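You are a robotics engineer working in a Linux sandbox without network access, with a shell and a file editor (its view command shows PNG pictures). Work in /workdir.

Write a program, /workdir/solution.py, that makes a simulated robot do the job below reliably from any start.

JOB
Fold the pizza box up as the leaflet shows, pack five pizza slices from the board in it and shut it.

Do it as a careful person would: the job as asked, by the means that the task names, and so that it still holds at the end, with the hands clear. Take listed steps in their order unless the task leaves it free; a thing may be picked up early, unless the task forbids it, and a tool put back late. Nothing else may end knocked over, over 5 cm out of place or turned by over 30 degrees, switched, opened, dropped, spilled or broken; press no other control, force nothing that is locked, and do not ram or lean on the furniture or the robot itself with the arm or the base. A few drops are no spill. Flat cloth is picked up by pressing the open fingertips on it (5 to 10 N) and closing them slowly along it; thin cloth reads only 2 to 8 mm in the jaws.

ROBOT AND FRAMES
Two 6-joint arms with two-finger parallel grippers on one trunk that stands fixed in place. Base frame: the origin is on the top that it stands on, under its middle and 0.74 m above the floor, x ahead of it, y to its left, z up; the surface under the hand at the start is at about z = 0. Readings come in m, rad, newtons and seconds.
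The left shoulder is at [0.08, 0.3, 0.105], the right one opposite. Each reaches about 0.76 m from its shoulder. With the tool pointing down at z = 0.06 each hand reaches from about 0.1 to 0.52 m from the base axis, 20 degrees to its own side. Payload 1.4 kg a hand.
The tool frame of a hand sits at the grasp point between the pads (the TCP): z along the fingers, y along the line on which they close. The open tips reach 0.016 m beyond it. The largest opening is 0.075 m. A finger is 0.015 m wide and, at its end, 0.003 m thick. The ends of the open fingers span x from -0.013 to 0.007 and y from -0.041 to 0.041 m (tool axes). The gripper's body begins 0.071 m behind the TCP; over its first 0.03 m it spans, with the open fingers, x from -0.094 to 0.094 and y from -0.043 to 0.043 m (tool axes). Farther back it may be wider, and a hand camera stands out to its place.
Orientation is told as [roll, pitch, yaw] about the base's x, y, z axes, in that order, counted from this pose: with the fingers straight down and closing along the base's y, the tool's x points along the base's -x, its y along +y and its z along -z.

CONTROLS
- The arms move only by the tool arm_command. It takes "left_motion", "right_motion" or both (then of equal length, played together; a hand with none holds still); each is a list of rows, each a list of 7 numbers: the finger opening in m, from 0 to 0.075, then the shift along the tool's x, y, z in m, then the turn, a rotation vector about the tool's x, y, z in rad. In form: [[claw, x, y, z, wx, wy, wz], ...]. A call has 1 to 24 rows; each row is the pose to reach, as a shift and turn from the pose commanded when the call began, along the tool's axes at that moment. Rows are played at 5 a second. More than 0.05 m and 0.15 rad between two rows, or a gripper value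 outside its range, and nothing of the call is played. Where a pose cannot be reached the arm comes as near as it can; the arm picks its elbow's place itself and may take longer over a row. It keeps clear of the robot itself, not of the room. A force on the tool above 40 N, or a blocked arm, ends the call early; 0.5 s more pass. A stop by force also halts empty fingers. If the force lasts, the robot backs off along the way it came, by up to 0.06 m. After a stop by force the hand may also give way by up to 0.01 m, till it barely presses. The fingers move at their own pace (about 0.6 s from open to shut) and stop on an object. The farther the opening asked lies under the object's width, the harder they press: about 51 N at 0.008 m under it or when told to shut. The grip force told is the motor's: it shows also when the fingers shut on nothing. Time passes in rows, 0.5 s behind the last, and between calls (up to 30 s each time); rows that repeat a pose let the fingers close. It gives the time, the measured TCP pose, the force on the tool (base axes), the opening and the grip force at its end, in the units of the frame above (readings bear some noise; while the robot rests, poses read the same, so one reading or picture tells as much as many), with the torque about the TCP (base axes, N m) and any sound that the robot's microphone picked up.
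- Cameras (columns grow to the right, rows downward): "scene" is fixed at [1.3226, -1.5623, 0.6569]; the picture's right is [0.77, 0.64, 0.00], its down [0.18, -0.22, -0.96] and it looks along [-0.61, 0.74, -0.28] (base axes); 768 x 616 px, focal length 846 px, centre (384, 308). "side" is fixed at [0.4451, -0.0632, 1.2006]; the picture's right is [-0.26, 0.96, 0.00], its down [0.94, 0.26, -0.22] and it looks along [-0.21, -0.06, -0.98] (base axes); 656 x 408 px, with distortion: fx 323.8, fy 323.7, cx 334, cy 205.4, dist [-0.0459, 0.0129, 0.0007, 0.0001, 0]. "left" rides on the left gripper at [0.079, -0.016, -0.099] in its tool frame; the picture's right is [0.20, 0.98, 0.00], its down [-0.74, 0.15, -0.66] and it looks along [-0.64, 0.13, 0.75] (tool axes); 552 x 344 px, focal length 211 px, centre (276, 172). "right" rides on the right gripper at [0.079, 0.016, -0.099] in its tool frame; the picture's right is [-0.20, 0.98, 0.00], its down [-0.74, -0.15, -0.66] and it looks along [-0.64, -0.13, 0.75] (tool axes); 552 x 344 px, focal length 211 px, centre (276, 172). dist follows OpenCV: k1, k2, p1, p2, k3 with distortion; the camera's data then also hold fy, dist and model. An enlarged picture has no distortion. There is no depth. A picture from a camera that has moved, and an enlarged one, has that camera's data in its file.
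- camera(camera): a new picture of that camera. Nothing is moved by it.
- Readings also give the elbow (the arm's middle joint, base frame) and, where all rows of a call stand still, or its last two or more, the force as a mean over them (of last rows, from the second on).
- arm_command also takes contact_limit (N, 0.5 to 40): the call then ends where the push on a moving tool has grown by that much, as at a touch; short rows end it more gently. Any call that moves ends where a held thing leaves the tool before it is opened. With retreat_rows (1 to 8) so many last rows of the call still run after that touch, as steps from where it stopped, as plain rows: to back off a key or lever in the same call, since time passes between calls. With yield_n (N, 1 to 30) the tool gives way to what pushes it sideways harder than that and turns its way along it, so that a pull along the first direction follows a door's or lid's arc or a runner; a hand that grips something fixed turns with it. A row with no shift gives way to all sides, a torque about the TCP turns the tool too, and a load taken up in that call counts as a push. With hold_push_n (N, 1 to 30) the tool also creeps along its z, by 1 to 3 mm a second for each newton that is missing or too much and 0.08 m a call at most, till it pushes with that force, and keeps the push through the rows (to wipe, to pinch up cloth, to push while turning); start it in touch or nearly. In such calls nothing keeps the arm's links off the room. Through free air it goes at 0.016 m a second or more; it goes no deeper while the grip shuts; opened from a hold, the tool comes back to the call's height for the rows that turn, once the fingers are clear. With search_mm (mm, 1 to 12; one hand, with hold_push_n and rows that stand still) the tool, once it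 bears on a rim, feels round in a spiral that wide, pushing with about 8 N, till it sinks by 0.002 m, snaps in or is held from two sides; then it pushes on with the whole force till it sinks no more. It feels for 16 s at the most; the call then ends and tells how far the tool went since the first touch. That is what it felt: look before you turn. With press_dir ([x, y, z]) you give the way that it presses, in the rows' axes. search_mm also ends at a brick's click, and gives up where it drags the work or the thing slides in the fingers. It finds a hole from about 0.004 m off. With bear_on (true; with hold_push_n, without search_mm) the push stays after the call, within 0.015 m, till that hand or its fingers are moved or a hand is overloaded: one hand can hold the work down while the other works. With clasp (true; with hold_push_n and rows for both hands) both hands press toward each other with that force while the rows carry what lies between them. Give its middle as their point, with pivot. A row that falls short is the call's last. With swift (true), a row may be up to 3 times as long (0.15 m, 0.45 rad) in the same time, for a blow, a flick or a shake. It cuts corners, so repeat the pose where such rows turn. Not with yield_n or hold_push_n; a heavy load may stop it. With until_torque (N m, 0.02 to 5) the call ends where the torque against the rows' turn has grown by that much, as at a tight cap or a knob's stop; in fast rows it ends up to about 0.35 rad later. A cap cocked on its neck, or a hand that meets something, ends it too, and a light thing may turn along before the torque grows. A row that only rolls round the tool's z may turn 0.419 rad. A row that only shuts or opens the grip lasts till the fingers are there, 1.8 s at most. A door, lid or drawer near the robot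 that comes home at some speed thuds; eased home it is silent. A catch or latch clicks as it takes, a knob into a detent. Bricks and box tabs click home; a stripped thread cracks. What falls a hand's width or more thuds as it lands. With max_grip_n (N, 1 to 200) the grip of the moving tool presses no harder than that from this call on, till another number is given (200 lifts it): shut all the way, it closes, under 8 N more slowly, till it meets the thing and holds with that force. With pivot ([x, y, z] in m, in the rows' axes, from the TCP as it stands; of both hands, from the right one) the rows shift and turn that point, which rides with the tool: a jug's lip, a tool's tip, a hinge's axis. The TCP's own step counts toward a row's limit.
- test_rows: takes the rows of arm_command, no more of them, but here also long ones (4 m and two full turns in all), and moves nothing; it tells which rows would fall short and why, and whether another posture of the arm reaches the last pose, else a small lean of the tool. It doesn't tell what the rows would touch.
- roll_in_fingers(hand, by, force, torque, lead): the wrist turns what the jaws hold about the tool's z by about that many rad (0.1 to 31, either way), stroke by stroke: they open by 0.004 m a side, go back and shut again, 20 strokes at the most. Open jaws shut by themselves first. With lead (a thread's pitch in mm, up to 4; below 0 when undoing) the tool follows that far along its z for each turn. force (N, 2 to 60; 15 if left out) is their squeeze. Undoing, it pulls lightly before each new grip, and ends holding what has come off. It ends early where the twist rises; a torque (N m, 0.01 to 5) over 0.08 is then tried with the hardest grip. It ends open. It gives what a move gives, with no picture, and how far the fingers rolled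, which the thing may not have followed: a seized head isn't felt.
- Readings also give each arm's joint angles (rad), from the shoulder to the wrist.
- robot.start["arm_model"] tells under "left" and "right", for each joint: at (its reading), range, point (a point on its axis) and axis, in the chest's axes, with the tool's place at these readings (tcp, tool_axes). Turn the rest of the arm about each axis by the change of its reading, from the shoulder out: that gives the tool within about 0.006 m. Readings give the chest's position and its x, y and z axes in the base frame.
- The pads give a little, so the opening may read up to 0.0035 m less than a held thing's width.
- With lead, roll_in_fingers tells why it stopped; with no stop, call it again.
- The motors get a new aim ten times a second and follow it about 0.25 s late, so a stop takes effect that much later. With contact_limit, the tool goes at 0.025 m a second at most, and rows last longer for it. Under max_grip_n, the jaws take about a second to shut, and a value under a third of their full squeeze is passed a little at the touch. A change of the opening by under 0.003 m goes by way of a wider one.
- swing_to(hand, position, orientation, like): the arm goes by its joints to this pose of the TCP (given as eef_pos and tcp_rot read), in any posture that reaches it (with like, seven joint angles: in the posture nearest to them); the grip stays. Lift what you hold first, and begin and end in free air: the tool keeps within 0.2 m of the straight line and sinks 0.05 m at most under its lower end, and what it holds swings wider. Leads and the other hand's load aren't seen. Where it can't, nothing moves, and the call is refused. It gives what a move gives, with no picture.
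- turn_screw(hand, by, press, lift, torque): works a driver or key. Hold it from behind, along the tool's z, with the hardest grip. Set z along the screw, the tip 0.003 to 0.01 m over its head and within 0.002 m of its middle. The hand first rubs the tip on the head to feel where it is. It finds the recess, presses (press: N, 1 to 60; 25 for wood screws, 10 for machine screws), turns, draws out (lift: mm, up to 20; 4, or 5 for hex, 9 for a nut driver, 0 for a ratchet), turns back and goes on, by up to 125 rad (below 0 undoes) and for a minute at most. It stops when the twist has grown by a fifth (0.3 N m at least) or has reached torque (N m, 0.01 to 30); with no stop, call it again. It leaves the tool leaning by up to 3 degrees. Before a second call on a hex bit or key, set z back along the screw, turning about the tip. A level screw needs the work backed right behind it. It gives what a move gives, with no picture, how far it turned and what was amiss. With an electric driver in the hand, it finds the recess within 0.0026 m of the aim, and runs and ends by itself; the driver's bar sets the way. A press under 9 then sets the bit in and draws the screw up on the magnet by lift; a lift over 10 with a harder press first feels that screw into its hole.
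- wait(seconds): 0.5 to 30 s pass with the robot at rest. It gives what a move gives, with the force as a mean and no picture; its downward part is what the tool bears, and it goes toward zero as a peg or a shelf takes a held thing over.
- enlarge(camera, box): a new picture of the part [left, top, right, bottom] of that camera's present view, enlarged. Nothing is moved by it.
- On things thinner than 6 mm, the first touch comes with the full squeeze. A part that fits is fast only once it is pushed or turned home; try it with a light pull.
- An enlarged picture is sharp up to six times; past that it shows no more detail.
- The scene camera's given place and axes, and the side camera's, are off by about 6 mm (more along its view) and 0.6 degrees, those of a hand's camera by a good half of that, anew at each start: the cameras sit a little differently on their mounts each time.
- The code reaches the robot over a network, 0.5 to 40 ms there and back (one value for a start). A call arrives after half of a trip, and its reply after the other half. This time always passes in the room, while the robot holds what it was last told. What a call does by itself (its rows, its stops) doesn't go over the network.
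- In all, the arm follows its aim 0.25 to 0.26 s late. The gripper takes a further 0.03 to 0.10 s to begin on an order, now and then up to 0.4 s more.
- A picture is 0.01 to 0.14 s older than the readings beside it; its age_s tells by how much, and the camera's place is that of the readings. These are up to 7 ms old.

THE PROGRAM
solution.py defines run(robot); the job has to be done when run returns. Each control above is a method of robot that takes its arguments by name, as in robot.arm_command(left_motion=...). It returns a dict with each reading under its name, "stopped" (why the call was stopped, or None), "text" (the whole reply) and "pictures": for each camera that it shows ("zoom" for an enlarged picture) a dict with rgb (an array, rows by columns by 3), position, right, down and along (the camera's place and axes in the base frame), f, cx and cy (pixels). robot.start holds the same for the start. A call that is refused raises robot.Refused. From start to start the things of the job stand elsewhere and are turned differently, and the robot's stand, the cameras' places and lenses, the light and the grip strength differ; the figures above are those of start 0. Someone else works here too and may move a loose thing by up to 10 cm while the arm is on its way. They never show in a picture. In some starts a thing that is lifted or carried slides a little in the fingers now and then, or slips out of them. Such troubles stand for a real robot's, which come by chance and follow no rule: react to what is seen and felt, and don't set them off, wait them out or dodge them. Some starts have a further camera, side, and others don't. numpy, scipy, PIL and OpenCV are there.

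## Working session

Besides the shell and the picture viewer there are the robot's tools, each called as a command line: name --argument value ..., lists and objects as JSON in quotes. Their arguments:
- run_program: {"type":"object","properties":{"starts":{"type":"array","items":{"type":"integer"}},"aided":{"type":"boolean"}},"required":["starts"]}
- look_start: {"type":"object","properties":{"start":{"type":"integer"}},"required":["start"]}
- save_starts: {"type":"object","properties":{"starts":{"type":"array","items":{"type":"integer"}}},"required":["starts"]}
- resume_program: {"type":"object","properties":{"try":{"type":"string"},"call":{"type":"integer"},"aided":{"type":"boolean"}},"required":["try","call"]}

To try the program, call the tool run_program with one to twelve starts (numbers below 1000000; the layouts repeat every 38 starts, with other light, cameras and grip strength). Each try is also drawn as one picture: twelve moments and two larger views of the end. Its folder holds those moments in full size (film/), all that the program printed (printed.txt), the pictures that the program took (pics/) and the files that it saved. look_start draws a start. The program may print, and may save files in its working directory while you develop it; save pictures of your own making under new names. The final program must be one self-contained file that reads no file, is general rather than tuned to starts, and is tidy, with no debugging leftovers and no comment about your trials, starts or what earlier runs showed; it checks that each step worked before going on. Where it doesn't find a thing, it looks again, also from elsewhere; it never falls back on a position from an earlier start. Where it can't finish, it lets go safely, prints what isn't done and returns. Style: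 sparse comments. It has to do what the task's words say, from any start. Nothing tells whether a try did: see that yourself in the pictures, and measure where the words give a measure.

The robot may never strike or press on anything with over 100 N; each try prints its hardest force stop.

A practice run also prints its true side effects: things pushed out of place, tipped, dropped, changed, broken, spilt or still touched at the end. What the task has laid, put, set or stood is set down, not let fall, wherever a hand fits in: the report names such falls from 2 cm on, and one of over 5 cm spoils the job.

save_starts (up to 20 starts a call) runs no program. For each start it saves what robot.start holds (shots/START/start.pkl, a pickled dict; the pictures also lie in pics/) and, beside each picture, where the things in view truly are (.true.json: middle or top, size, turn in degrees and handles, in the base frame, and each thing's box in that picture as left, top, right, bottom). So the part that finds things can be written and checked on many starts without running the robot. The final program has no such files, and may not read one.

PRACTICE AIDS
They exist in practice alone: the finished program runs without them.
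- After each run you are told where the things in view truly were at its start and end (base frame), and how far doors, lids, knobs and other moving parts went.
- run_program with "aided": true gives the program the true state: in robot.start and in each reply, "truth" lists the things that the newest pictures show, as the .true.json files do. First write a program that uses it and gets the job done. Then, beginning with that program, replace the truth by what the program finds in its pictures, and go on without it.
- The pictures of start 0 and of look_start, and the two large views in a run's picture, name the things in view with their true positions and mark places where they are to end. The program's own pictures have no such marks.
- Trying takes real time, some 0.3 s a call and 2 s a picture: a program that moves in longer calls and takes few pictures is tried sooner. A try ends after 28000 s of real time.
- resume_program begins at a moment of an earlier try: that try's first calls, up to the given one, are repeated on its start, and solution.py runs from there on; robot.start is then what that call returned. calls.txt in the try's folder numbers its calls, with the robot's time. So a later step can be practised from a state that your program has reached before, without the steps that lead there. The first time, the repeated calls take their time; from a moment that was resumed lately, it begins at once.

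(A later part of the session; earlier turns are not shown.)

```bash
cd /workdir; cat src/rig.py src/sight.py src/packer.py src/site.py src/jobs.py src/body.py
```

```text
STIFFNESS = vec(200, 220, 220, 13.2, 11, 10)
OPEN = 0.075


class Snag(Exception):
    """A move that did not go as planned."""


def other(hand):
    return HANDS[1 - HANDS.index(hand)]


def tip_pose(point, R, side=0.0):
    """The tool pose that puts the fingertips' middle (or the spot `side` along the tool's y) at the point."""
    return pose(point - R @ vec(0, side, TIP), R)


class Step:
    """One aim of a hand: true tool pose, opening asked, a force to exert at a point, and the opening expected."""

    def __init__(self, T, jaw, force=(0, 0, 0), at=None, span=None):
        self.T, self.jaw, self.span = T, jaw, jaw if span is None else span
        self.at = apply(T, (0, 0, TIP)) if at is None else at
        self.wrench = np.r_[force, np.cross(self.at - T[:3, 3], force)]

    def placed(self, frame, vigour=1.0):
        return Step(frame @ self.T, self.jaw, vigour * frame[:3, :3] @ self.wrench[:3], apply(frame, self.at), self.span)


class Rig:
    """Moves the hands in true coordinates, allowing for the arms' errors and softness."""

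    def __init__(self, robot):
        self.robot, self.now = robot, robot.start
        self.lenses = {name: View(name, picture, None) for name, picture in robot.start['pictures'].items()}
        self.fixed = [name for name in self.lenses if name not in HANDS]
        self.world = World(robot.start)
        self.command, self.aim, self.synced = {}, {}, {}
        self.carrying, self.clicks = None, 0
        for hand in HANDS:
            self.rebase(hand, min(OPEN, self.now[hand + '_width']))

    def call(self, name, **args):
        reply = getattr(self.robot, name)(**args)
        if 'left_eef_pos' in reply:
            self.clicks += sum(line.count('click') for line in reply['text'].splitlines() if line.startswith('heard'))
            self.now = dict(reply, clicks=self.clicks)
        return reply

    def tool(self, hand):
        return self.world.tool(hand, self.now)

    def width(self, hand):
        return self.now[hand + '_width']

    def posture(self, hand, T=None):
        return self.world.chain[hand].joints([self.aim[hand].T if T is None else T])[0][0]

    def balls(self, hand):
        return arm_balls(self.world.chain[hand], self.posture(hand), self.width(hand))

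    def rebase(self, hand, jaw):
        self.command[hand], self.aim[hand], self.synced[hand] = read_pose(self.now, hand), Step(self.tool(hand), jaw), False

    def motor_poses(self, hand, steps):
        chain = self.world.chain[hand]
        out = []
        for step, q in zip(steps, self.world.motor_joints(hand, [s.T for s in steps])):
            if step.wrench.any():
                q = q + chain.jacobian(q).T @ step.wrench / STIFFNESS
            out.append(chain.forward(np.clip(q, chain.range[:, 0] + 0.03, chain.range[:, 1] - 0.03)))
        return out

    def between(self, hand, steps, pace, twist):
        """Fills in rows between the steps, so that none is longer than pace (m) and twist (rad)."""
        out, a = [], self.aim[hand]
        for b in steps:
            jaw = a.jaw if abs(b.jaw - a.jaw) < 0.0032 and b.jaw > 0 else b.jaw
            d, angle = gap(a.T, b.T)
            n = max(1, math.ceil(max(d / pace, angle / twist, np.abs(b.wrench - a.wrench)[:3].max() / 5) - 0.01))
            for s in np.arange(1, n + 1) / n:
                out.append(Step(blend(a.T, b.T, s), jaw))
                out[-1].wrench = a.wrench + s * (b.wrench - a.wrench)
            a = out[-1]
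        return out

    def move(self, hand, *steps, pace=0.03, twist=0.145, rest=0, **options):
        rows = self.between(hand, steps, pace, twist)
        rows += rows[-1:] * rest
        todo = list(zip(self.motor_poses(hand, rows), rows))
        while todo:
            part, last = [], self.command[hand]
            while todo and len(part) < 24:
                T, row = todo[0]
                d, angle = gap(last, T)
                n = math.ceil(max(d / 0.049, angle / 0.149))
                last = blend(last, T, 1 / n) if n > 1 else todo.pop(0)[0]
                part.append((last, row))
            shifts = [inv(self.command[hand]) @ T for T, _ in part]
            motion = [[float(np.clip(row.jaw, 0, OPEN)), *D[:3, 3].tolist(), *rotvec(D[:3, :3]).tolist()]
                      for D, (_, row) in zip(shifts, part)]
            reply = self.call('arm_command', **{hand + '_motion': motion}, **options)
            self.command[hand], self.aim[hand] = part[-1]
            slip = re.search(r'row (\d+).*held thing left', reply['stopped'] or '')
            if slip and self.carrying != hand:
                todo = part[int(slip[1]):] + todo
                self.command = {h: read_pose(self.now, h) for h in HANDS}
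            elif reply['stopped'] or any('out of reach' in key for key in reply):
                for h in HANDS if reply['stopped'] else [hand]:
                    self.rebase(h, self.aim[h].jaw)
                raise Snag(reply['stopped'] or 'out of reach')

    def swing(self, hand, T):
        M = self.motor_poses(hand, [Step(T, 0)])[0]
        like = np.insert(self.posture(hand, M), 2, 0).tolist()
        orientation = Rotation.from_matrix(M[:3, :3] @ DOWN).as_euler('xyz').tolist()
        try:
            reply = self.call('swing_to', hand=hand, position=M[:3, 3].tolist(), orientation=orientation, like=like)
        except self.robot.Refused:
            return
        if reply['stopped']:
            self.rebase(hand, self.aim[hand].jaw)
            raise Snag(reply['stopped'])
        self.command[hand], self.aim[hand], self.synced[hand] = M, Step(T, self.aim[hand].jaw), True

    def feel(self, hand, step, spot, height, stay=0):
        """Touches down with this spot of the tool on something of known height. Gives the error that remains."""
        self.move(hand, Step(shifted(step.T, 0.006 * Z), step.jaw), rest=1)
        free = self.now[hand + '_force'][2]
        for dz in np.arange(0, -0.022, -0.003):
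            self.move(hand, Step(shifted(step.T, dz * Z), step.jaw, -7 * Z), pace=0.004, rest=1)
            push = self.now[hand + '_force'][2] - free
            if push > 3.5:
                break
        else:
            raise Snag('nothing under the finger')
        height -= 0.00015 * push
        self.world.felt(hand, self.now, spot, height, 0.0007)
        here = self.tool(hand)
        self.aim[hand] = Step(here, step.jaw, -7 * Z)
        for force in (11, 15, 19, 22, 25):
            if self.now[hand + '_force'][2] - free < stay:
                self.move(hand, Step(here, step.jaw, -force * Z), rest=1)
        return apply(here, spot)[2] - height

    def view(self, camera, around=None, half=0.3):
        if around is None:
            return View(camera, self.call('camera', camera=camera)['pictures'][camera], self.now)
        whole = self.lenses[camera]
        centre, depth = whole.project(self.world.eye(whole), np.asarray(around, float))
        size = np.minimum(whole.size, whole.size / whole.size[0] * 2 * half * whole.f / depth)
        corner = np.clip(centre - size / 2, 0, whole.size - size)
        box = [int(a) for a in (*corner, *(corner + size))]
        return View(camera, self.call('enlarge', camera=camera, box=box)['pictures']['zoom'], self.now)


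class Plan:
    """A level raster in a frame's x and y, onto which pictures are laid."""

    def __init__(self, frame, low, high, cell, height=0.0):
        self.frame, self.low, self.cell = frame, vec(*low), cell
        self.xy = np.stack(np.meshgrid(*[np.arange(a, b + cell / 2, cell) for a, b in zip(low, high)], indexing='ij'), -1)
        self.points = apply(frame, np.insert(self.xy, 2, height, 2))

    def lay(self, world, view):
        """The log colours of the cells, and which of them are in sight."""
        uv, depth = view.project(world.eye(view), self.points)
        colour = view.sample(view.log, uv)
        seen = ~np.isnan(colour[..., 0]) & (depth > 0.04) & (view.sample(world.robot_mask(view), uv, 1) == 0)
        return np.nan_to_num(colour, nan=4.0), seen


def warmth(colour):
    return colour[..., 0] - colour[..., 2]


def find_table(world, views, board):
    """The rectangle around the robot that is as grey as its top, with the warmer floor outside."""
    plan = Plan(np.eye(4), (-1, -1), (1, 1), 0.008)
    votes, count = np.zeros((2, *plan.xy.shape[:2]))
    near = (np.linalg.norm(plan.xy - (0.1, 0), axis=2) < 0.5)
    for view in views:
        colour, seen = plan.lay(world, view)
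        seen &= (np.linalg.norm(plan.xy, axis=2) < 0.9) & (plan.xy[..., 0] > -0.1) & (outside(board, BOARD, plan.xy) > 0.02)
        if (seen & near).sum() > 50:
            warm = ndimage.median_filter(warmth(colour), 3)
            grey = min(0.25, np.percentile(warm[seen & near], 30))
            weight = seen * (0.4 if view.camera == 'scene' else 1)
            votes, count = votes + weight * np.clip((grey + 0.17 - warm) / 0.1, -1, 1), count + weight
    votes = votes / (count + 0.3) + 0.5 * (outside(board, BOARD, plan.xy) < 0.02)
    middle, best = len(votes) // 2, (-np.inf,)
    for yaw in np.radians(np.arange(-45, 45, 1.5)):
        at = (plan.xy @ turn(Z, yaw)[:2, :2].T - plan.low) / plan.cell
        turned = ndimage.map_coordinates(votes, np.moveaxis(at, 2, 0), order=1)
        edges = np.array([[middle - 12, middle + 12]] * 2)
        for axis in (1, 0) * 3:
            sums = np.cumsum(np.moveaxis(turned, axis, 0)[:, slice(*edges[1 - axis])].sum(1) + 0.01)
            edges[axis] = np.argmin(sums[:middle - 10]) + 1, middle + 11 + np.argmax(sums[middle + 10:])
        best = max(best, (turned[slice(*edges[0]), slice(*edges[1])].sum(), yaw, (edges - 0.5) * plan.cell - 1), key=lambda b: b[0])
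    _, yaw, edges = best
    return flat_pose(0, 0, yaw) @ pose((*edges.mean(1), 0)), np.diff(edges)[:, 0] / 2


EYE, GAZE = vec(0.079, 0, -0.099), vec(-0.31, 0, 0.95)
SIGHTS = [(roll, turn(Y, -rad(lean)) @ turn(X, rad(side)) @ turn(Z, rad(roll)) @ DOWN)
          for roll in range(-100, 101, 25) for lean in (-15, 0, 12, 24, 36) for side in (-20, 0, 20)]


class Packer(Hands):
    """Looks, decides what is to do next, does it, and looks again."""

    def peer(self, hand, target, distance, roll=0, tilt=20):
        """Takes the hand's camera to where it sees the target past the fingers, and gives its picture, or None."""
        w, chain = self.world, self.world.chain[hand]
        facing = turn(Z, math.atan2(*(target[:2] - chain.base)[::-1]))
        options = [(abs(r - roll) / 60 + abs(deg(math.acos(-(R @ GAZE)[2])) - tilt) / 40 + 3 * (k - 1),
                    pose(target - facing @ R @ (k * distance * GAZE + EYE), facing @ R)) for r, R in SIGHTS for k in (1, 1.25, 1.5)]
        cost, Ts = (np.array(a) for a in zip(*options))
        q, room = w.reach(hand, Ts)
        things = Space([TABLE_SLAB] + card_slabs(w.box(), w.folds()) + self.site.slabs(), POST_BALLS)
        for i in [i for i in np.argsort(cost) if room[i] > 0.15][:25]:
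            balls = arm_balls(chain, q[i], OPEN)
            free = things.clearance(balls)
            if free.min() > 0.003 and free[:len(HAND_BALLS)].min() > 0.03:
                self.make_room(other(hand), balls)
                if self.route(hand, Step(Ts[i], OPEN)):
                    self.travel(hand, Step(Ts[i], OPEN))
                    return self.view(hand)

    def survey(self):
        views = [self.view(camera, (0.3, y, 0), 0.4) for camera in self.fixed for y in (0.22, -0.22)]
        for hand, s in zip(HANDS, (1, -1)):
            views += [self.peer(hand, vec(x, s * y, 0), 0.38, s * roll, 30) for x, y, roll in ((0.4, 0.5, 50), (0.42, 0.24, 0), (0.3, 0.05, -75))]
        return [view for view in views if view]

    def calibration_views(self, hand):
        box, base = self.world.box(), self.world.chain[hand].base
        spots = apply(box, [(u, v, 0) for u in (-0.13, 0.08) for v in (-0.09, 0.09)])
        spots = spots[np.argsort(np.abs(np.linalg.norm(spots[:, :2] - base, axis=1) - 0.3))]
        for spot, roll, tilt in zip(spots[[0, 1, 0, 2]], (0, 75, -75, 0), (20, 25, 25, 42)):
            view = self.peer(hand, spot, 0.21, roll, tilt)
            if view:
                yield view

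    def recover(self):
        """Opens both hands and backs them off the work."""
        for hand in sorted(HANDS, key=lambda h: h == self.holding):
            T, jaw = self.tool(hand), min(OPEN, self.width(hand) + 0.02)
            if self.space(hand).clearance(self.balls(hand))[:FINGERS].min() < 0.012:
                self.rebase(hand, jaw)
                with contextlib.suppress(Snag):
                    self.move(hand, Step(T, jaw), Step(T, jaw), Step(shifted(T, -0.035 * T[:3, 2] + 0.025 * Z), jaw), max_grip_n=200)
        self.holding = self.carrying = None


BOARD = vec(0.1175, 0.15, 0.012)
FEET = [(flat_pose(0.06, y, 0), vec(0.042, 0.102, 0.05)) for y in (0.3, -0.3)] + [(np.eye(4), vec(0.055, 0.055, 0.07))]
SLICE = vec(0.021, 0.0525, 0.02)


def outside(frame, half, xy):
    """The distance of points from a rectangle on the table; below zero inside it."""
    d = np.abs((xy[..., :2] - frame[:2, 3]) @ frame[:2, :2]) - half[:2]
    return np.linalg.norm(np.maximum(d, 0), axis=-1) + np.minimum(d.max(-1), 0)


class Site:
    """The table and what stands on it besides the box."""

    def __init__(self, table, half, board, slices):
        self.table, self.half, self.board, self.slices = table, half, board, slices

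    def slabs(self):
        return [(self.board, BOARD * (-1, -1, 0), BOARD)] + [(T, SLICE * (-1, -1, 0), SLICE) for T in self.slices] + [
            (foot, half * (-1, -1, 0), half) for foot, half in FEET[:2]]

    def support(self, xy):
        return -outside(self.table, self.half, xy)

    def room(self, xy, height):
        """The room to spare around points of the card that are at this height: to the board, the stand and the feet."""
        free = np.ones((len(xy), 3))
        free[:, 1] = xy[:, 0] - 0.09 + np.maximum(0, 0.42 - np.abs(xy[:, 1]))
        if height < 0.05:
            free[:, 0] = outside(self.board, BOARD, xy) - 0.015
        if height > 0.0045:
            free[:, 2] = np.min([outside(foot, half, xy) for foot, half in FEET], 0) - 0.02
        return free

OPT = {}


BASE_SPOTS = [(u, v) for u in (-0.045, 0, 0.04) for v in (-0.07, 0, 0.07)]
FLAT_SPOTS = BASE_SPOTS + [(u, v) for u in (-0.18, -0.105, 0.105, 0.155) for v in (-0.06, 0, 0.06)]


def crease_ways(make, name, *options):
    return lambda: [make(name, s, flip, *args) for s in PLACES[kind(name)] for flip in (1, -1) for args in options]


def pry_ways(name, now):
    return crease_ways(lever, name, *[(now, dip) for dip in ((3.3, 2.4, 4.2) if now < 4 else (3.3,))])


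def ear_ways(name, side, now, tops):
    def make():
        ways = [tuck(name, flip, pitch, side, now, tops[0] + {'ear': -10, 'heel': 8}[kind(name)]) for flip in (1, -1) for pitch in (0, 20, -20) if now >= 40]
        for flip, lean, top in itertools.product((1, -1), (0, 15, -15), tops):
            ways.append(turn_ear(name, flip, lean, side, now, top))
            ways[-1].cost += (tops[0] - top) / 40
        return ways
    return make


def front_ways(make, tilts, *args):
    return lambda: [make(s, flip, *args, tilt) for s in PLACES['inner'] for flip in (1, -1) for tilt in tilts]


def slice_ways(berth, picks):
    return lambda: [lay_slice(berth, pitch, flip, hands) for pitch in PITCHES for flip in (1, -1)
                    for hands in [[hand for hand in HANDS if (hand, pitch) in picks]] if hands]


def lid_ways(now):
    return lambda: [raise_lid(wing, flip, now, top, pitches) for wing in ('wing+', 'wing-') for flip, top, pitches in (
        (1, 95, (0, 55)), (1, 85, (0, 45)), (1, 85, (20, 45)), (1, 65, (0, 25)), (1, 65, (-15, 25)), (1, 65, (20, 25)),
        (-1, 65, (0, 50)), (-1, 65, (20, 50)))]


def shut_ways(rest):
    return lambda: [shut_lid(s, flip, rest, tilts, lean) for s in (0.02, -0.02, 0.05, -0.05, 0.075, -0.075) for flip in (1, -1)
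                    for tilts in ((28, 25, 20), (25, 10, 10), (22, 0, 0)) for lean in (0, 12, 25, -15)]


def coming_jobs(angles, picks=()):
    """What is left to do, in the leaflet's order, with the angles that each job is expected to meet."""
    a, jobs = dict(angles), []

    def add(name, rank, make, busy, hold=None, **after):
        jobs.append(Job(name, rank, a, after, make, busy, hold))
        a.update(after)

    def raise_panel(name, rank, busy, enough, square=0):
        if a[name] < 33:
            add(('pry', name), rank, pry_ways(name, a[name]), busy, **{name: 45})
        if a[name] < enough:
            add(('press', name), rank, crease_ways(press_over, name, *[(a[name], 170, roll) for roll in (32, 40, 48)]), busy, **{name: 76})
        if a[name] < square:
            add(('flatten', name), rank, crease_ways(flatten, name, (a[name], OPT.get('top', 171))), busy, **{name: 91})

    if a['front'] < 80 or a['rim'] + a['inner'] < 165:
        wall = ['front', 'rim', 'inner', 'ear+', 'ear-']
        for s in '+-':
            if max(a['ear' + s], a['heel' + s]) < 25:
                raise_panel('side' + s, 0, [n + s for n in ('side', 'ear', 'heel')], 60, OPT.get('square', 84))
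        for name in ('ear+', 'ear-', 'heel+', 'heel-'):
            busy = [n + name[-1] for n in ('side', kind(name))]
            enough, top = OPT.get(kind(name), {'ear': (66, 137), 'heel': (84, 161)}[kind(name)])
            if a[name] < 40:
                add(('crack', name), 1, ear_ways(name, a['side' + name[-1]], a[name], (top, 120, 90)), busy, FLAT_SPOTS, **{name: 55})
            if a[name] < enough:
                add(('tuck', name), 1, ear_ways(name, a['side' + name[-1]], a[name], (top + 4 * (a[name] > 0.95 * enough),)), busy, FLAT_SPOTS, **{name: 87})
        if a['front'] < 26:
            if a['front'] < 5 and a['rim'] + a['inner'] < OPT.get('curl', 17):
                add(('pry', 'inner'), 2, pry_ways('inner', a['rim'] + a['inner']), wall[:3], rim=22)
            add(('raise', 'front'), 3, front_ways(raise_front, (30, 20), a['front'], a['rim'] + a['inner']), wall, [p for p in BASE_SPOTS if p[0] >= 0], front=38, rim=25)
        add(('lock', 'front'), 3, front_ways(lock_front, (20, 8), a['front'], a['rim'] + a['inner']), wall, OPT.get('lockhold') or [(u, v) for u in (-0.03, -0.005) for v in (-0.08, -0.04, 0, 0.04, 0.08)],
            **dict.fromkeys(wall + ['side+', 'side-'], 90))
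    if a['lid'] < 30:
        for name in ('wing+', 'wing-'):
            raise_panel(name, 4, [name], 58, 87)
        raise_panel('flap', 4, ['flap'], 70)
    top = ['back', 'lid', 'flap', 'wing+', 'wing-']
    if a['back'] + a['lid'] < 12:
        add(('raise', 'lid'), 5, lid_ways(a['back'] + a['lid']), top, [p for p in BASE_SPOTS if p[0] <= 0], back=25)
    for berth, pick in enumerate(picks, len(BERTHS) - len(picks)):
        jobs.append(Job((f'pack{berth}', 'slice'), 6, a, {}, slice_ways(berth, pick), picks=pick))
    if a['back'] + a['lid'] < 174:
        add(('shut', 'lid'), 7, shut_ways((a['back'], a['lid'])), top + ['front', 'rim', 'inner'], 'stop', back=90, lid=90)
    return jobs


def ready_jobs(jobs):
    first = {}
    for job in jobs:
        if job.rank == jobs[0].rank:
            first.setdefault(job.name[1], job)
    return list(first.values())


HANDS = ('left', 'right')
TIP = 0.016
# Convex pieces of one finger, closed, on the tool's +y side, and of the gripper's body (tool axes).
FINGER = [np.array([(x, y, z) for x0, x1, t, z in piece for x in (x0, x1) for y in (0, t)]) / 1000 for piece in (
    [(-4, 6, 3, 16), (-27, 7, 8, -8)], [(-27, 7, 8, -8), (-52, 7, 17, -32)], [(-52, 7, 17, -32), (-92, 7, 24, -43), (-92, 7, 24, -56)])]


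def block(lo, hi):
    return np.array([(x, y, z) for x in (lo[0], hi[0]) for y in (lo[1], hi[1]) for z in (lo[2], hi[2])], float)


RAIL, MOTOR, MOUNT = (block(*corners) for corners in GRIPPER[1:])
POST = [(vec(0, 0, 0.005), vec(0, 0, 0.07), 0.05), (vec(0, 0, 0.07), vec(-0.16, 0, 0.62), 0.025)]


def finger_pieces(opening):
    return [(p + (0, opening / 2, 0)) * (1, s, 1) for p in FINGER for s in (1, -1)]


def arm_capsules(chain, q):
    p = [apply(T, a) for T, a in zip(chain.frames(q), chain.point)]
    wrist = apply(chain.forward(q), chain.wrist)
    return [(p[0] * (1, 1, 0), p[0], 0.042), (p[0], p[1], 0.052), (p[1], p[2], 0.04), (p[2], p[2] + 0.3 * (p[3] - p[2]), 0.078),
            (p[2], p[3], 0.055), (p[3], wrist, 0.045), (wrist, wrist + 1.6 * (p[4] - wrist), 0.042)]


def capsule_hull(a, b, r):
    ball = np.vstack([np.eye(3), -np.eye(3), block(-np.ones(3), np.ones(3)) / 3 ** 0.5]) * r * 1.15
    return np.vstack([a + ball, b + ball])
```

```bash
cd /workdir; cat src/dev.py src/e18.py src/dbg.py rec.py
```

```text
import pickle, time
T0 = time.time()
LOG = open('log.txt', 'w')
np.set_printoptions(suppress=True, precision=1, linewidth=200)
SHORT = {'front wall': 'front', 'wall top': 'rim', 'inner wall': 'inner', 'back wall': 'back', 'lid': 'lid', 'lid flap': 'flap',
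         'left side': 'side-', 'right side': 'side+', 'left front ear': 'ear-', 'right front ear': 'ear+',
         'left back ear': 'heel-', 'right back ear': 'heel+', 'left lid wing': 'wing-', 'right lid wing': 'wing+'}
TRUTH = dict(folds={}, seen=set(), box=None, slices=[], board=None)
RECORD = []
OFF = np.zeros(3)


def log(*a):
    print(*a, file=LOG, flush=True)


def note(reply):
    if not reply.get('truth'):
        return
    TRUTH['seen'] = set()
    TRUTH['slices'] = []
    for t in reply['truth']:
        n = t['name'].replace('pizza box ', '')
        if n in SHORT:
            TRUTH['folds'][SHORT[n]] = t['now']; TRUTH['seen'].add(SHORT[n])
        elif n == 'pizza box':
            TRUTH['box'] = t
        elif n == 'pizza slice':
            TRUTH['slices'].append(t)
        elif n == 'board':
            TRUTH['board'] = t


_call = Rig.call


COUNT = [0]
SAID = set()


def _logged(self, name, **args):
    r = _call(self, name, **args)
    COUNT[0] += 1
    note(r)
    if 'left_eef_pos' in r:
        RECORD.append(dict(name=name, args=args, reply={k: v for k, v in r.items() if k not in ('pictures', 'text')}))
    if r.get('stopped'):
        log('   stopped:', r['stopped'][:110])
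    for line in r['text'].split('\n'):
        if line.strip() and not line.startswith(('time', 'left_', 'right_', 'chest', 'truth', 'left joints allow', 'right joints allow')) and name not in ('camera', 'enlarge') and line[:40] not in SAID:
            log('   TEXT', line[:250])
            if 'short' not in line and 'sound' not in line and 'click' not in line:
                SAID.add(line[:40])
    return r


Rig.call = _logged


def true_box():
    b = TRUTH['box']
    return flat_pose(b['centre'][0], b['centre'][1], rad(b['yaw'] - 90))


def show(g, h, tag=''):
    b = TRUTH['box']
    T = g.tool(h); B = g.world.box()
    w = g.now[h + '_width']
    tips = [apply(inv(B) @ T, (0, s * w / 2, TIP)) * 1000 for s in (1, -1)]
    e = np.degrees(rotvec(T[:3, :3] @ g.aim[h].T[:3, :3].T))
    ang = ' '.join(f"{k}={v:.0f}" for k, v in sorted(TRUTH['folds'].items()) if abs(v - SHOWN.get(k, 0)) > 1.5)
    SHOWN.update({k: v for k, v in TRUTH['folds'].items() if abs(v - SHOWN.get(k, 0)) > 1.5})
    f = lambda a: ','.join(f'{x:.0f}' for x in a)
    box = f" box={f(vec(*b['centre']) * 1000)} {b['yaw'] - 90:.0f} t{b['tilt']}" if b else ''
    log(f"{tag} {h[0]} tip={f((tips[0] + tips[1]) / 2)} w={w * 1000:.0f} e={f(e)} F={f(g.now[h + '_force'])} g={g.now[h + '_gripper_force']:.0f}" + (box if box != SHOWN.get('box') else '') + ' ' + ang)
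    SHOWN['box'] = box


SHOWN = {}


def true_site():
    b = TRUTH['board'] or dict(centre=np.mean([t['centre'] for t in TRUTH['slices']], 0), yaw=TRUTH['slices'][0]['yaw'])
    return Site(np.eye(4), vec(1, 1), flat_pose(*b['centre'][:2], rad(b['yaw'])), [true_slice(t) for t in TRUTH['slices']])


def true_slice(t):
    return pose(vec(*t['centre']) - 0.01 * Z, turn(Z, rad(t['yaw'])))


def true_check_box(self, hand):
    w = self.world
    view = self.view(hand)
    before = w.x.copy()
    w.loosen(0.003, 0.015)
    share = w.fit([view])
    b = TRUTH['box']
    err = w.x[:2] - b['centre'][:2] - OFF[:2]
    log('   check', round(share, 2), 'moved', (w.x[:2] - before[:2]) * 1e3, 'err', err * 1e3)
    if np.linalg.norm(err) > 0.012:
        log('   BAD CHECK')
        w.put_box(shifted(true_box(), OFF))
        if np.linalg.norm(w.x[:2] - before[:2]) > 0.015:
            raise Snag('box moved')
    return w.box()


def true_check_slice(self, hand, piece):
    self.view(hand)
    t = min(TRUTH['slices'], key=lambda t: np.linalg.norm(t['centre'][:2] - piece[:2, 3]))
    d = np.linalg.norm(t['centre'][:2] - piece[:2, 3])
    if d > 0.015:
        self.view('scene', piece[:3, 3], 0.3)
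        raise Snag(f'slice moved {d:.3f}')
    return shifted(piece, vec(*(t['centre'][:2] - piece[:2, 3]) + OFF[:2], 0))


Hands.check_box, Hands.check_slice = true_check_box, true_check_slice


def true_angles():
    return {n: TRUTH['folds'].get(n, 0.0) for n in FOLDS}


VIEWS = []
_view = Rig.view


def _kept(self, camera, around=None, half=0.3):
    v = _view(self, camera, around, half)
    VIEWS.append(dict(camera=camera, jpg=cv2.imencode('.jpg', v.rgb, [cv2.IMWRITE_JPEG_QUALITY, 96, cv2.IMWRITE_JPEG_SAMPLING_FACTOR, cv2.IMWRITE_JPEG_SAMPLING_FACTOR_444])[1], f=v.f, centre=v.centre, told=v.told, call=COUNT[0], job=getattr(self, 'job_name', None),
                      reply={k: a for k, a in self.now.items() if k not in ('pictures', 'text')}, x=self.world.x.copy(), P=self.world.P.copy(),
                      truth=pickle.loads(pickle.dumps(TRUTH))))
    return v


Rig.view = _kept


def dump(g):
    pickle.dump(_plain(dict(views=VIEWS, record=RECORD, start=dict(g.robot.start))), open('rec.pkl', 'wb'))
    log(f'real {time.time() - T0:.0f} sim {g.now["time"]:.0f} cpu {time.process_time():.0f}')


def variant(tag, options):
    import os
    for i in range(99):
        try:
            os.close(os.open(f'/tmp/variant_{tag}_{i}', os.O_CREAT | os.O_EXCL))
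            break
        except FileExistsError:
            pass
    OPT.update(options[i % len(options)])
    log('variant', i, OPT, os.getcwd())


def true_look(g, h):
    w = g.world
    view = g.view(h)
    g.view('scene', w.box()[:3, 3] + 0.03 * Z, 0.3)
    if OPT.get('side_view') and 'side' in g.fixed:
        g.view('side', w.box()[:3, 3] + 0.03 * Z, 0.3)
    b = true_box()
    if np.linalg.norm(b[:2, 3] + OFF[:2] - w.x[:2]) > 0.012 or abs(wrap(yaw_of(b) - w.x[2])) > 0.07:
        w.put_box(shifted(b, OFF))
    w.loosen(0.008, 0.04)
    for k, v in true_angles().items():
        w.assume(w.index(k), rad(v), 0.04 if abs(v) > 1 else 0)
    share = w.fit([view])
    b = TRUTH['box']
    if np.linalg.norm(w.x[:2] - b['centre'][:2] - OFF[:2]) > 0.012:
        log('   BAD FIT', (w.x[:2] - b['centre'][:2]) * 1e3)
        w.put_box(shifted(true_box(), OFF))
    ang = ' '.join(f"{k}={v:.0f}" for k, v in sorted(TRUTH['folds'].items()) if abs(v - SHOWN.get(k, 0)) > 1.5)
    SHOWN.update(TRUTH['folds'])
    log('   fit', round(share, 2), 'err', (w.x[:2] - b['centre'][:2] - OFF[:2]) * 1e3, round(deg(wrap(w.x[2] - rad(b['yaw'] - 90))), 1), ' tip= ' + ang)


def true_slices(g):
    g.view('side', g.site.board[:3, 3], 0.6)
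    g.site.board = true_site().board
    B = inv(true_box())
    g.site.slices = [true_slice(t) for t in TRUTH['slices'] if np.abs(apply(B, t['centre'])[:2] / (0.09, 0.135)).max() > 1]
    log('   slices', len(g.site.slices), [(*(apply(B, t['centre']) * 1e3).round().tolist(), round(t['yaw'] - TRUTH['box']['yaw']) % 180) for t in TRUTH['slices']
                      if np.abs(apply(B, t['centre'])[:2] / (0.09, 0.135)).max() <= 1])


_play = Hands.play


def _shown(self, hand, move, box, vigour):
    _play(self, hand, move, box, vigour)
    show(self, hand, ' ')
    if SNAP and self.job_name[0] in SNAP:
        self.view('scene', box[:3, 3] + 0.04 * Z, 0.25)


Hands.play = _shown
_take = Hands.take_hold


def _taken(self, hand, *a):
    _take(self, hand, *a)
    show(self, hand, '  hold')


Hands.take_hold = _taken
SNAP = set()
SKIP = set()
TRIED = []


def work(g, until=None, most=40):
    h, snags, picks = 'right', 0, None
    for _ in range(most):
        key = [p.tobytes() for p in g.site.slices]
        if not picks or picks[0] != key:
            picks = key, [] if OPT.get('empty') else [g.picks(p) for p in g.site.slices]
        jobs = [j for j in coming_jobs(true_angles(), picks[1]) if j.name not in SKIP]
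        if not jobs or jobs[0].name == until:
            return
        if any(n[0] == 'pry' for n in SKIP):
            log('GIVE UP')
            return
        if g.now['time'] > OPT.get('limit', 1250):
            log('OUT OF TIME')
            return
        t = time.process_time()
        ready = ready_jobs(jobs)
        choice = g.choose(ready)
        try:
            if choice:
                job, h = choice[:2]
                g.job_name = job.name
                TRIED.append(job.name)
                if TRIED.count(job.name) >= {'lock': 3, 'press': 3, 'shut': 3, 'raise': 4, 'tuck': 3, 'crack': 4, 'flatten': 3}.get(job.name[0], 7):
                    SKIP.add(job.name)
                log(f'# {job.name} {h} cost {choice[2].cost:.1f} call {COUNT[0]} t={g.now["time"]:.0f} cpu {time.process_time() - t:.1f}')
                g.perform(*choice)
                if job.name == ('raise', 'lid'):
                    TRUTH['folds'].update(back=deg(g.world.fold('back')), lid=0)
            else:
                g.job_name = ('drag', 'box')
                h = g.relocate(jobs, ready)
                log(f'# drag {h}', g.world.x[:3] * [1e3, 1e3, 57.3], f'cpu {time.process_time() - t:.1f}')
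        except Snag as e:
            log('SNAG', e)
            snags += 1
            g.tries[g.job_name] += 1
            if 'no place' in str(e):
                SKIP.add(ready[0].name)
            if snags > 6:
                return
            g.view('scene', g.world.box()[:3, 3] + 0.03 * Z, 0.25)
            g.recover()
        true_look(g, h)
        if choice and job.name[0] in ('pry', 'press', 'tuck', 'crack', 'flatten'):
            names = ['rim', 'inner'] if job.name[1] == 'inner' else [job.name[1]]
            if sum(true_angles()[n] - job.angles[n] for n in names) < 2.5:
                g.tries[job.name] += 1
        if jobs[0].rank in (5, 6):
            true_slices(g)


def _plain(o):
    if isinstance(o, dict):
        return {k: _plain(v) for k, v in o.items()}
    if isinstance(o, (list, tuple)):
        return (list if isinstance(o, list) else tuple)(_plain(v) for v in o)
    return o


def run(robot):
    note(robot.start)
    variant('e29', [dict(side_view=1), dict(flap=(55, 135), stay=40, side_view=1), dict(flap=(76, 172), stay=40, home=18, wingtop=180, flat=25),
                    dict(flap=(64, 150), stay=60, ajar=155, arm=0.6, wingtop=180)])
    g = Packer(robot)
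    w = g.world
    g.site = Site(np.eye(4), vec(1, 1), flat_pose(9, 9, 0), [])
    g.job_name = ('survey', '')
    try:
        views = [View(c, p, robot.start) for c, p in robot.start['pictures'].items()]
        with contextlib.suppress(Snag):
            g.survey()
        g.view('side')
        g.site = true_site()
        g.site.table, g.site.half = find_table(w, views, g.site.board)
        w.put_box(true_box())
        g.job_name = ('calibrate', '')
        for h in sorted(HANDS, key=lambda h: np.linalg.norm(w.chain[h].base - w.x[:2])):
            with contextlib.suppress(Snag):
                for v in g.calibration_views(h):
                    log('cal', h, round(w.fit([v]), 2), (w.x[:2] - true_box()[:2, 3]) * 1e3, w.x[w.part[h]][:3] * 1e3)
        OFF[:2] = w.x[:2] - true_box()[:2, 3]
        SNAP.update(['shut', 'pack4', 'lock'])
        work(g, None, 70)
    finally:
        dump(g)


def draw(w, view, name):
    im = view.rgb.copy()
    if view.hidden is not None:
        im[..., 1] = np.where(view.hidden > 0, np.minimum(255, im[..., 1].astype(int) + 25), im[..., 1])
    m = w.marks(view)
    for p, c in zip(m['uv'], m['cut']):
        cv2.circle(im, (int(round(p[0] * 4)), int(round(p[1] * 4))), 4, (0, 0, 255) if c else (255, 0, 0), -1, shift=2)
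    cv2.imwrite(name, im[..., ::-1])
import sys,pickle,cv2,numpy as np
def load(run):
    r=pickle.load(open(f'/workdir/runs/{run}/rec.pkl','rb'))
    for v in r['views']:
        if 'jpg' in v: v['rgb']=cv2.imdecode(v['jpg'],1)
    return r
if __name__=='__main__':
    r=load(sys.argv[1]); a,b=int(sys.argv[2]),int(sys.argv[3]); cam=sys.argv[4] if len(sys.argv)>4 else 'scene'
    cols=int(sys.argv[5]) if len(sys.argv)>5 else 3
    W=1440//cols
    t=[]
    for v in r['views']:
        if a<=v['call']<=b and (cam=='all' or v['camera']==cam or (cam=='hand' and v['camera'] in('left','right'))):
            im=cv2.resize(v['rgb'],(W,int(W*0.75)),interpolation=cv2.INTER_AREA).copy(); cv2.putText(im,f"{v['call']} {v['job']}",(4,16),0,0.5,(255,255,0),1); t.append(im)
    while len(t)%cols: t.append(t[0]*0)
    cv2.imwrite('/workdir/pics/m.png',np.vstack([np.hstack(t[i:i+cols]) for i in range(0,len(t),cols)])[...,::-1])
```

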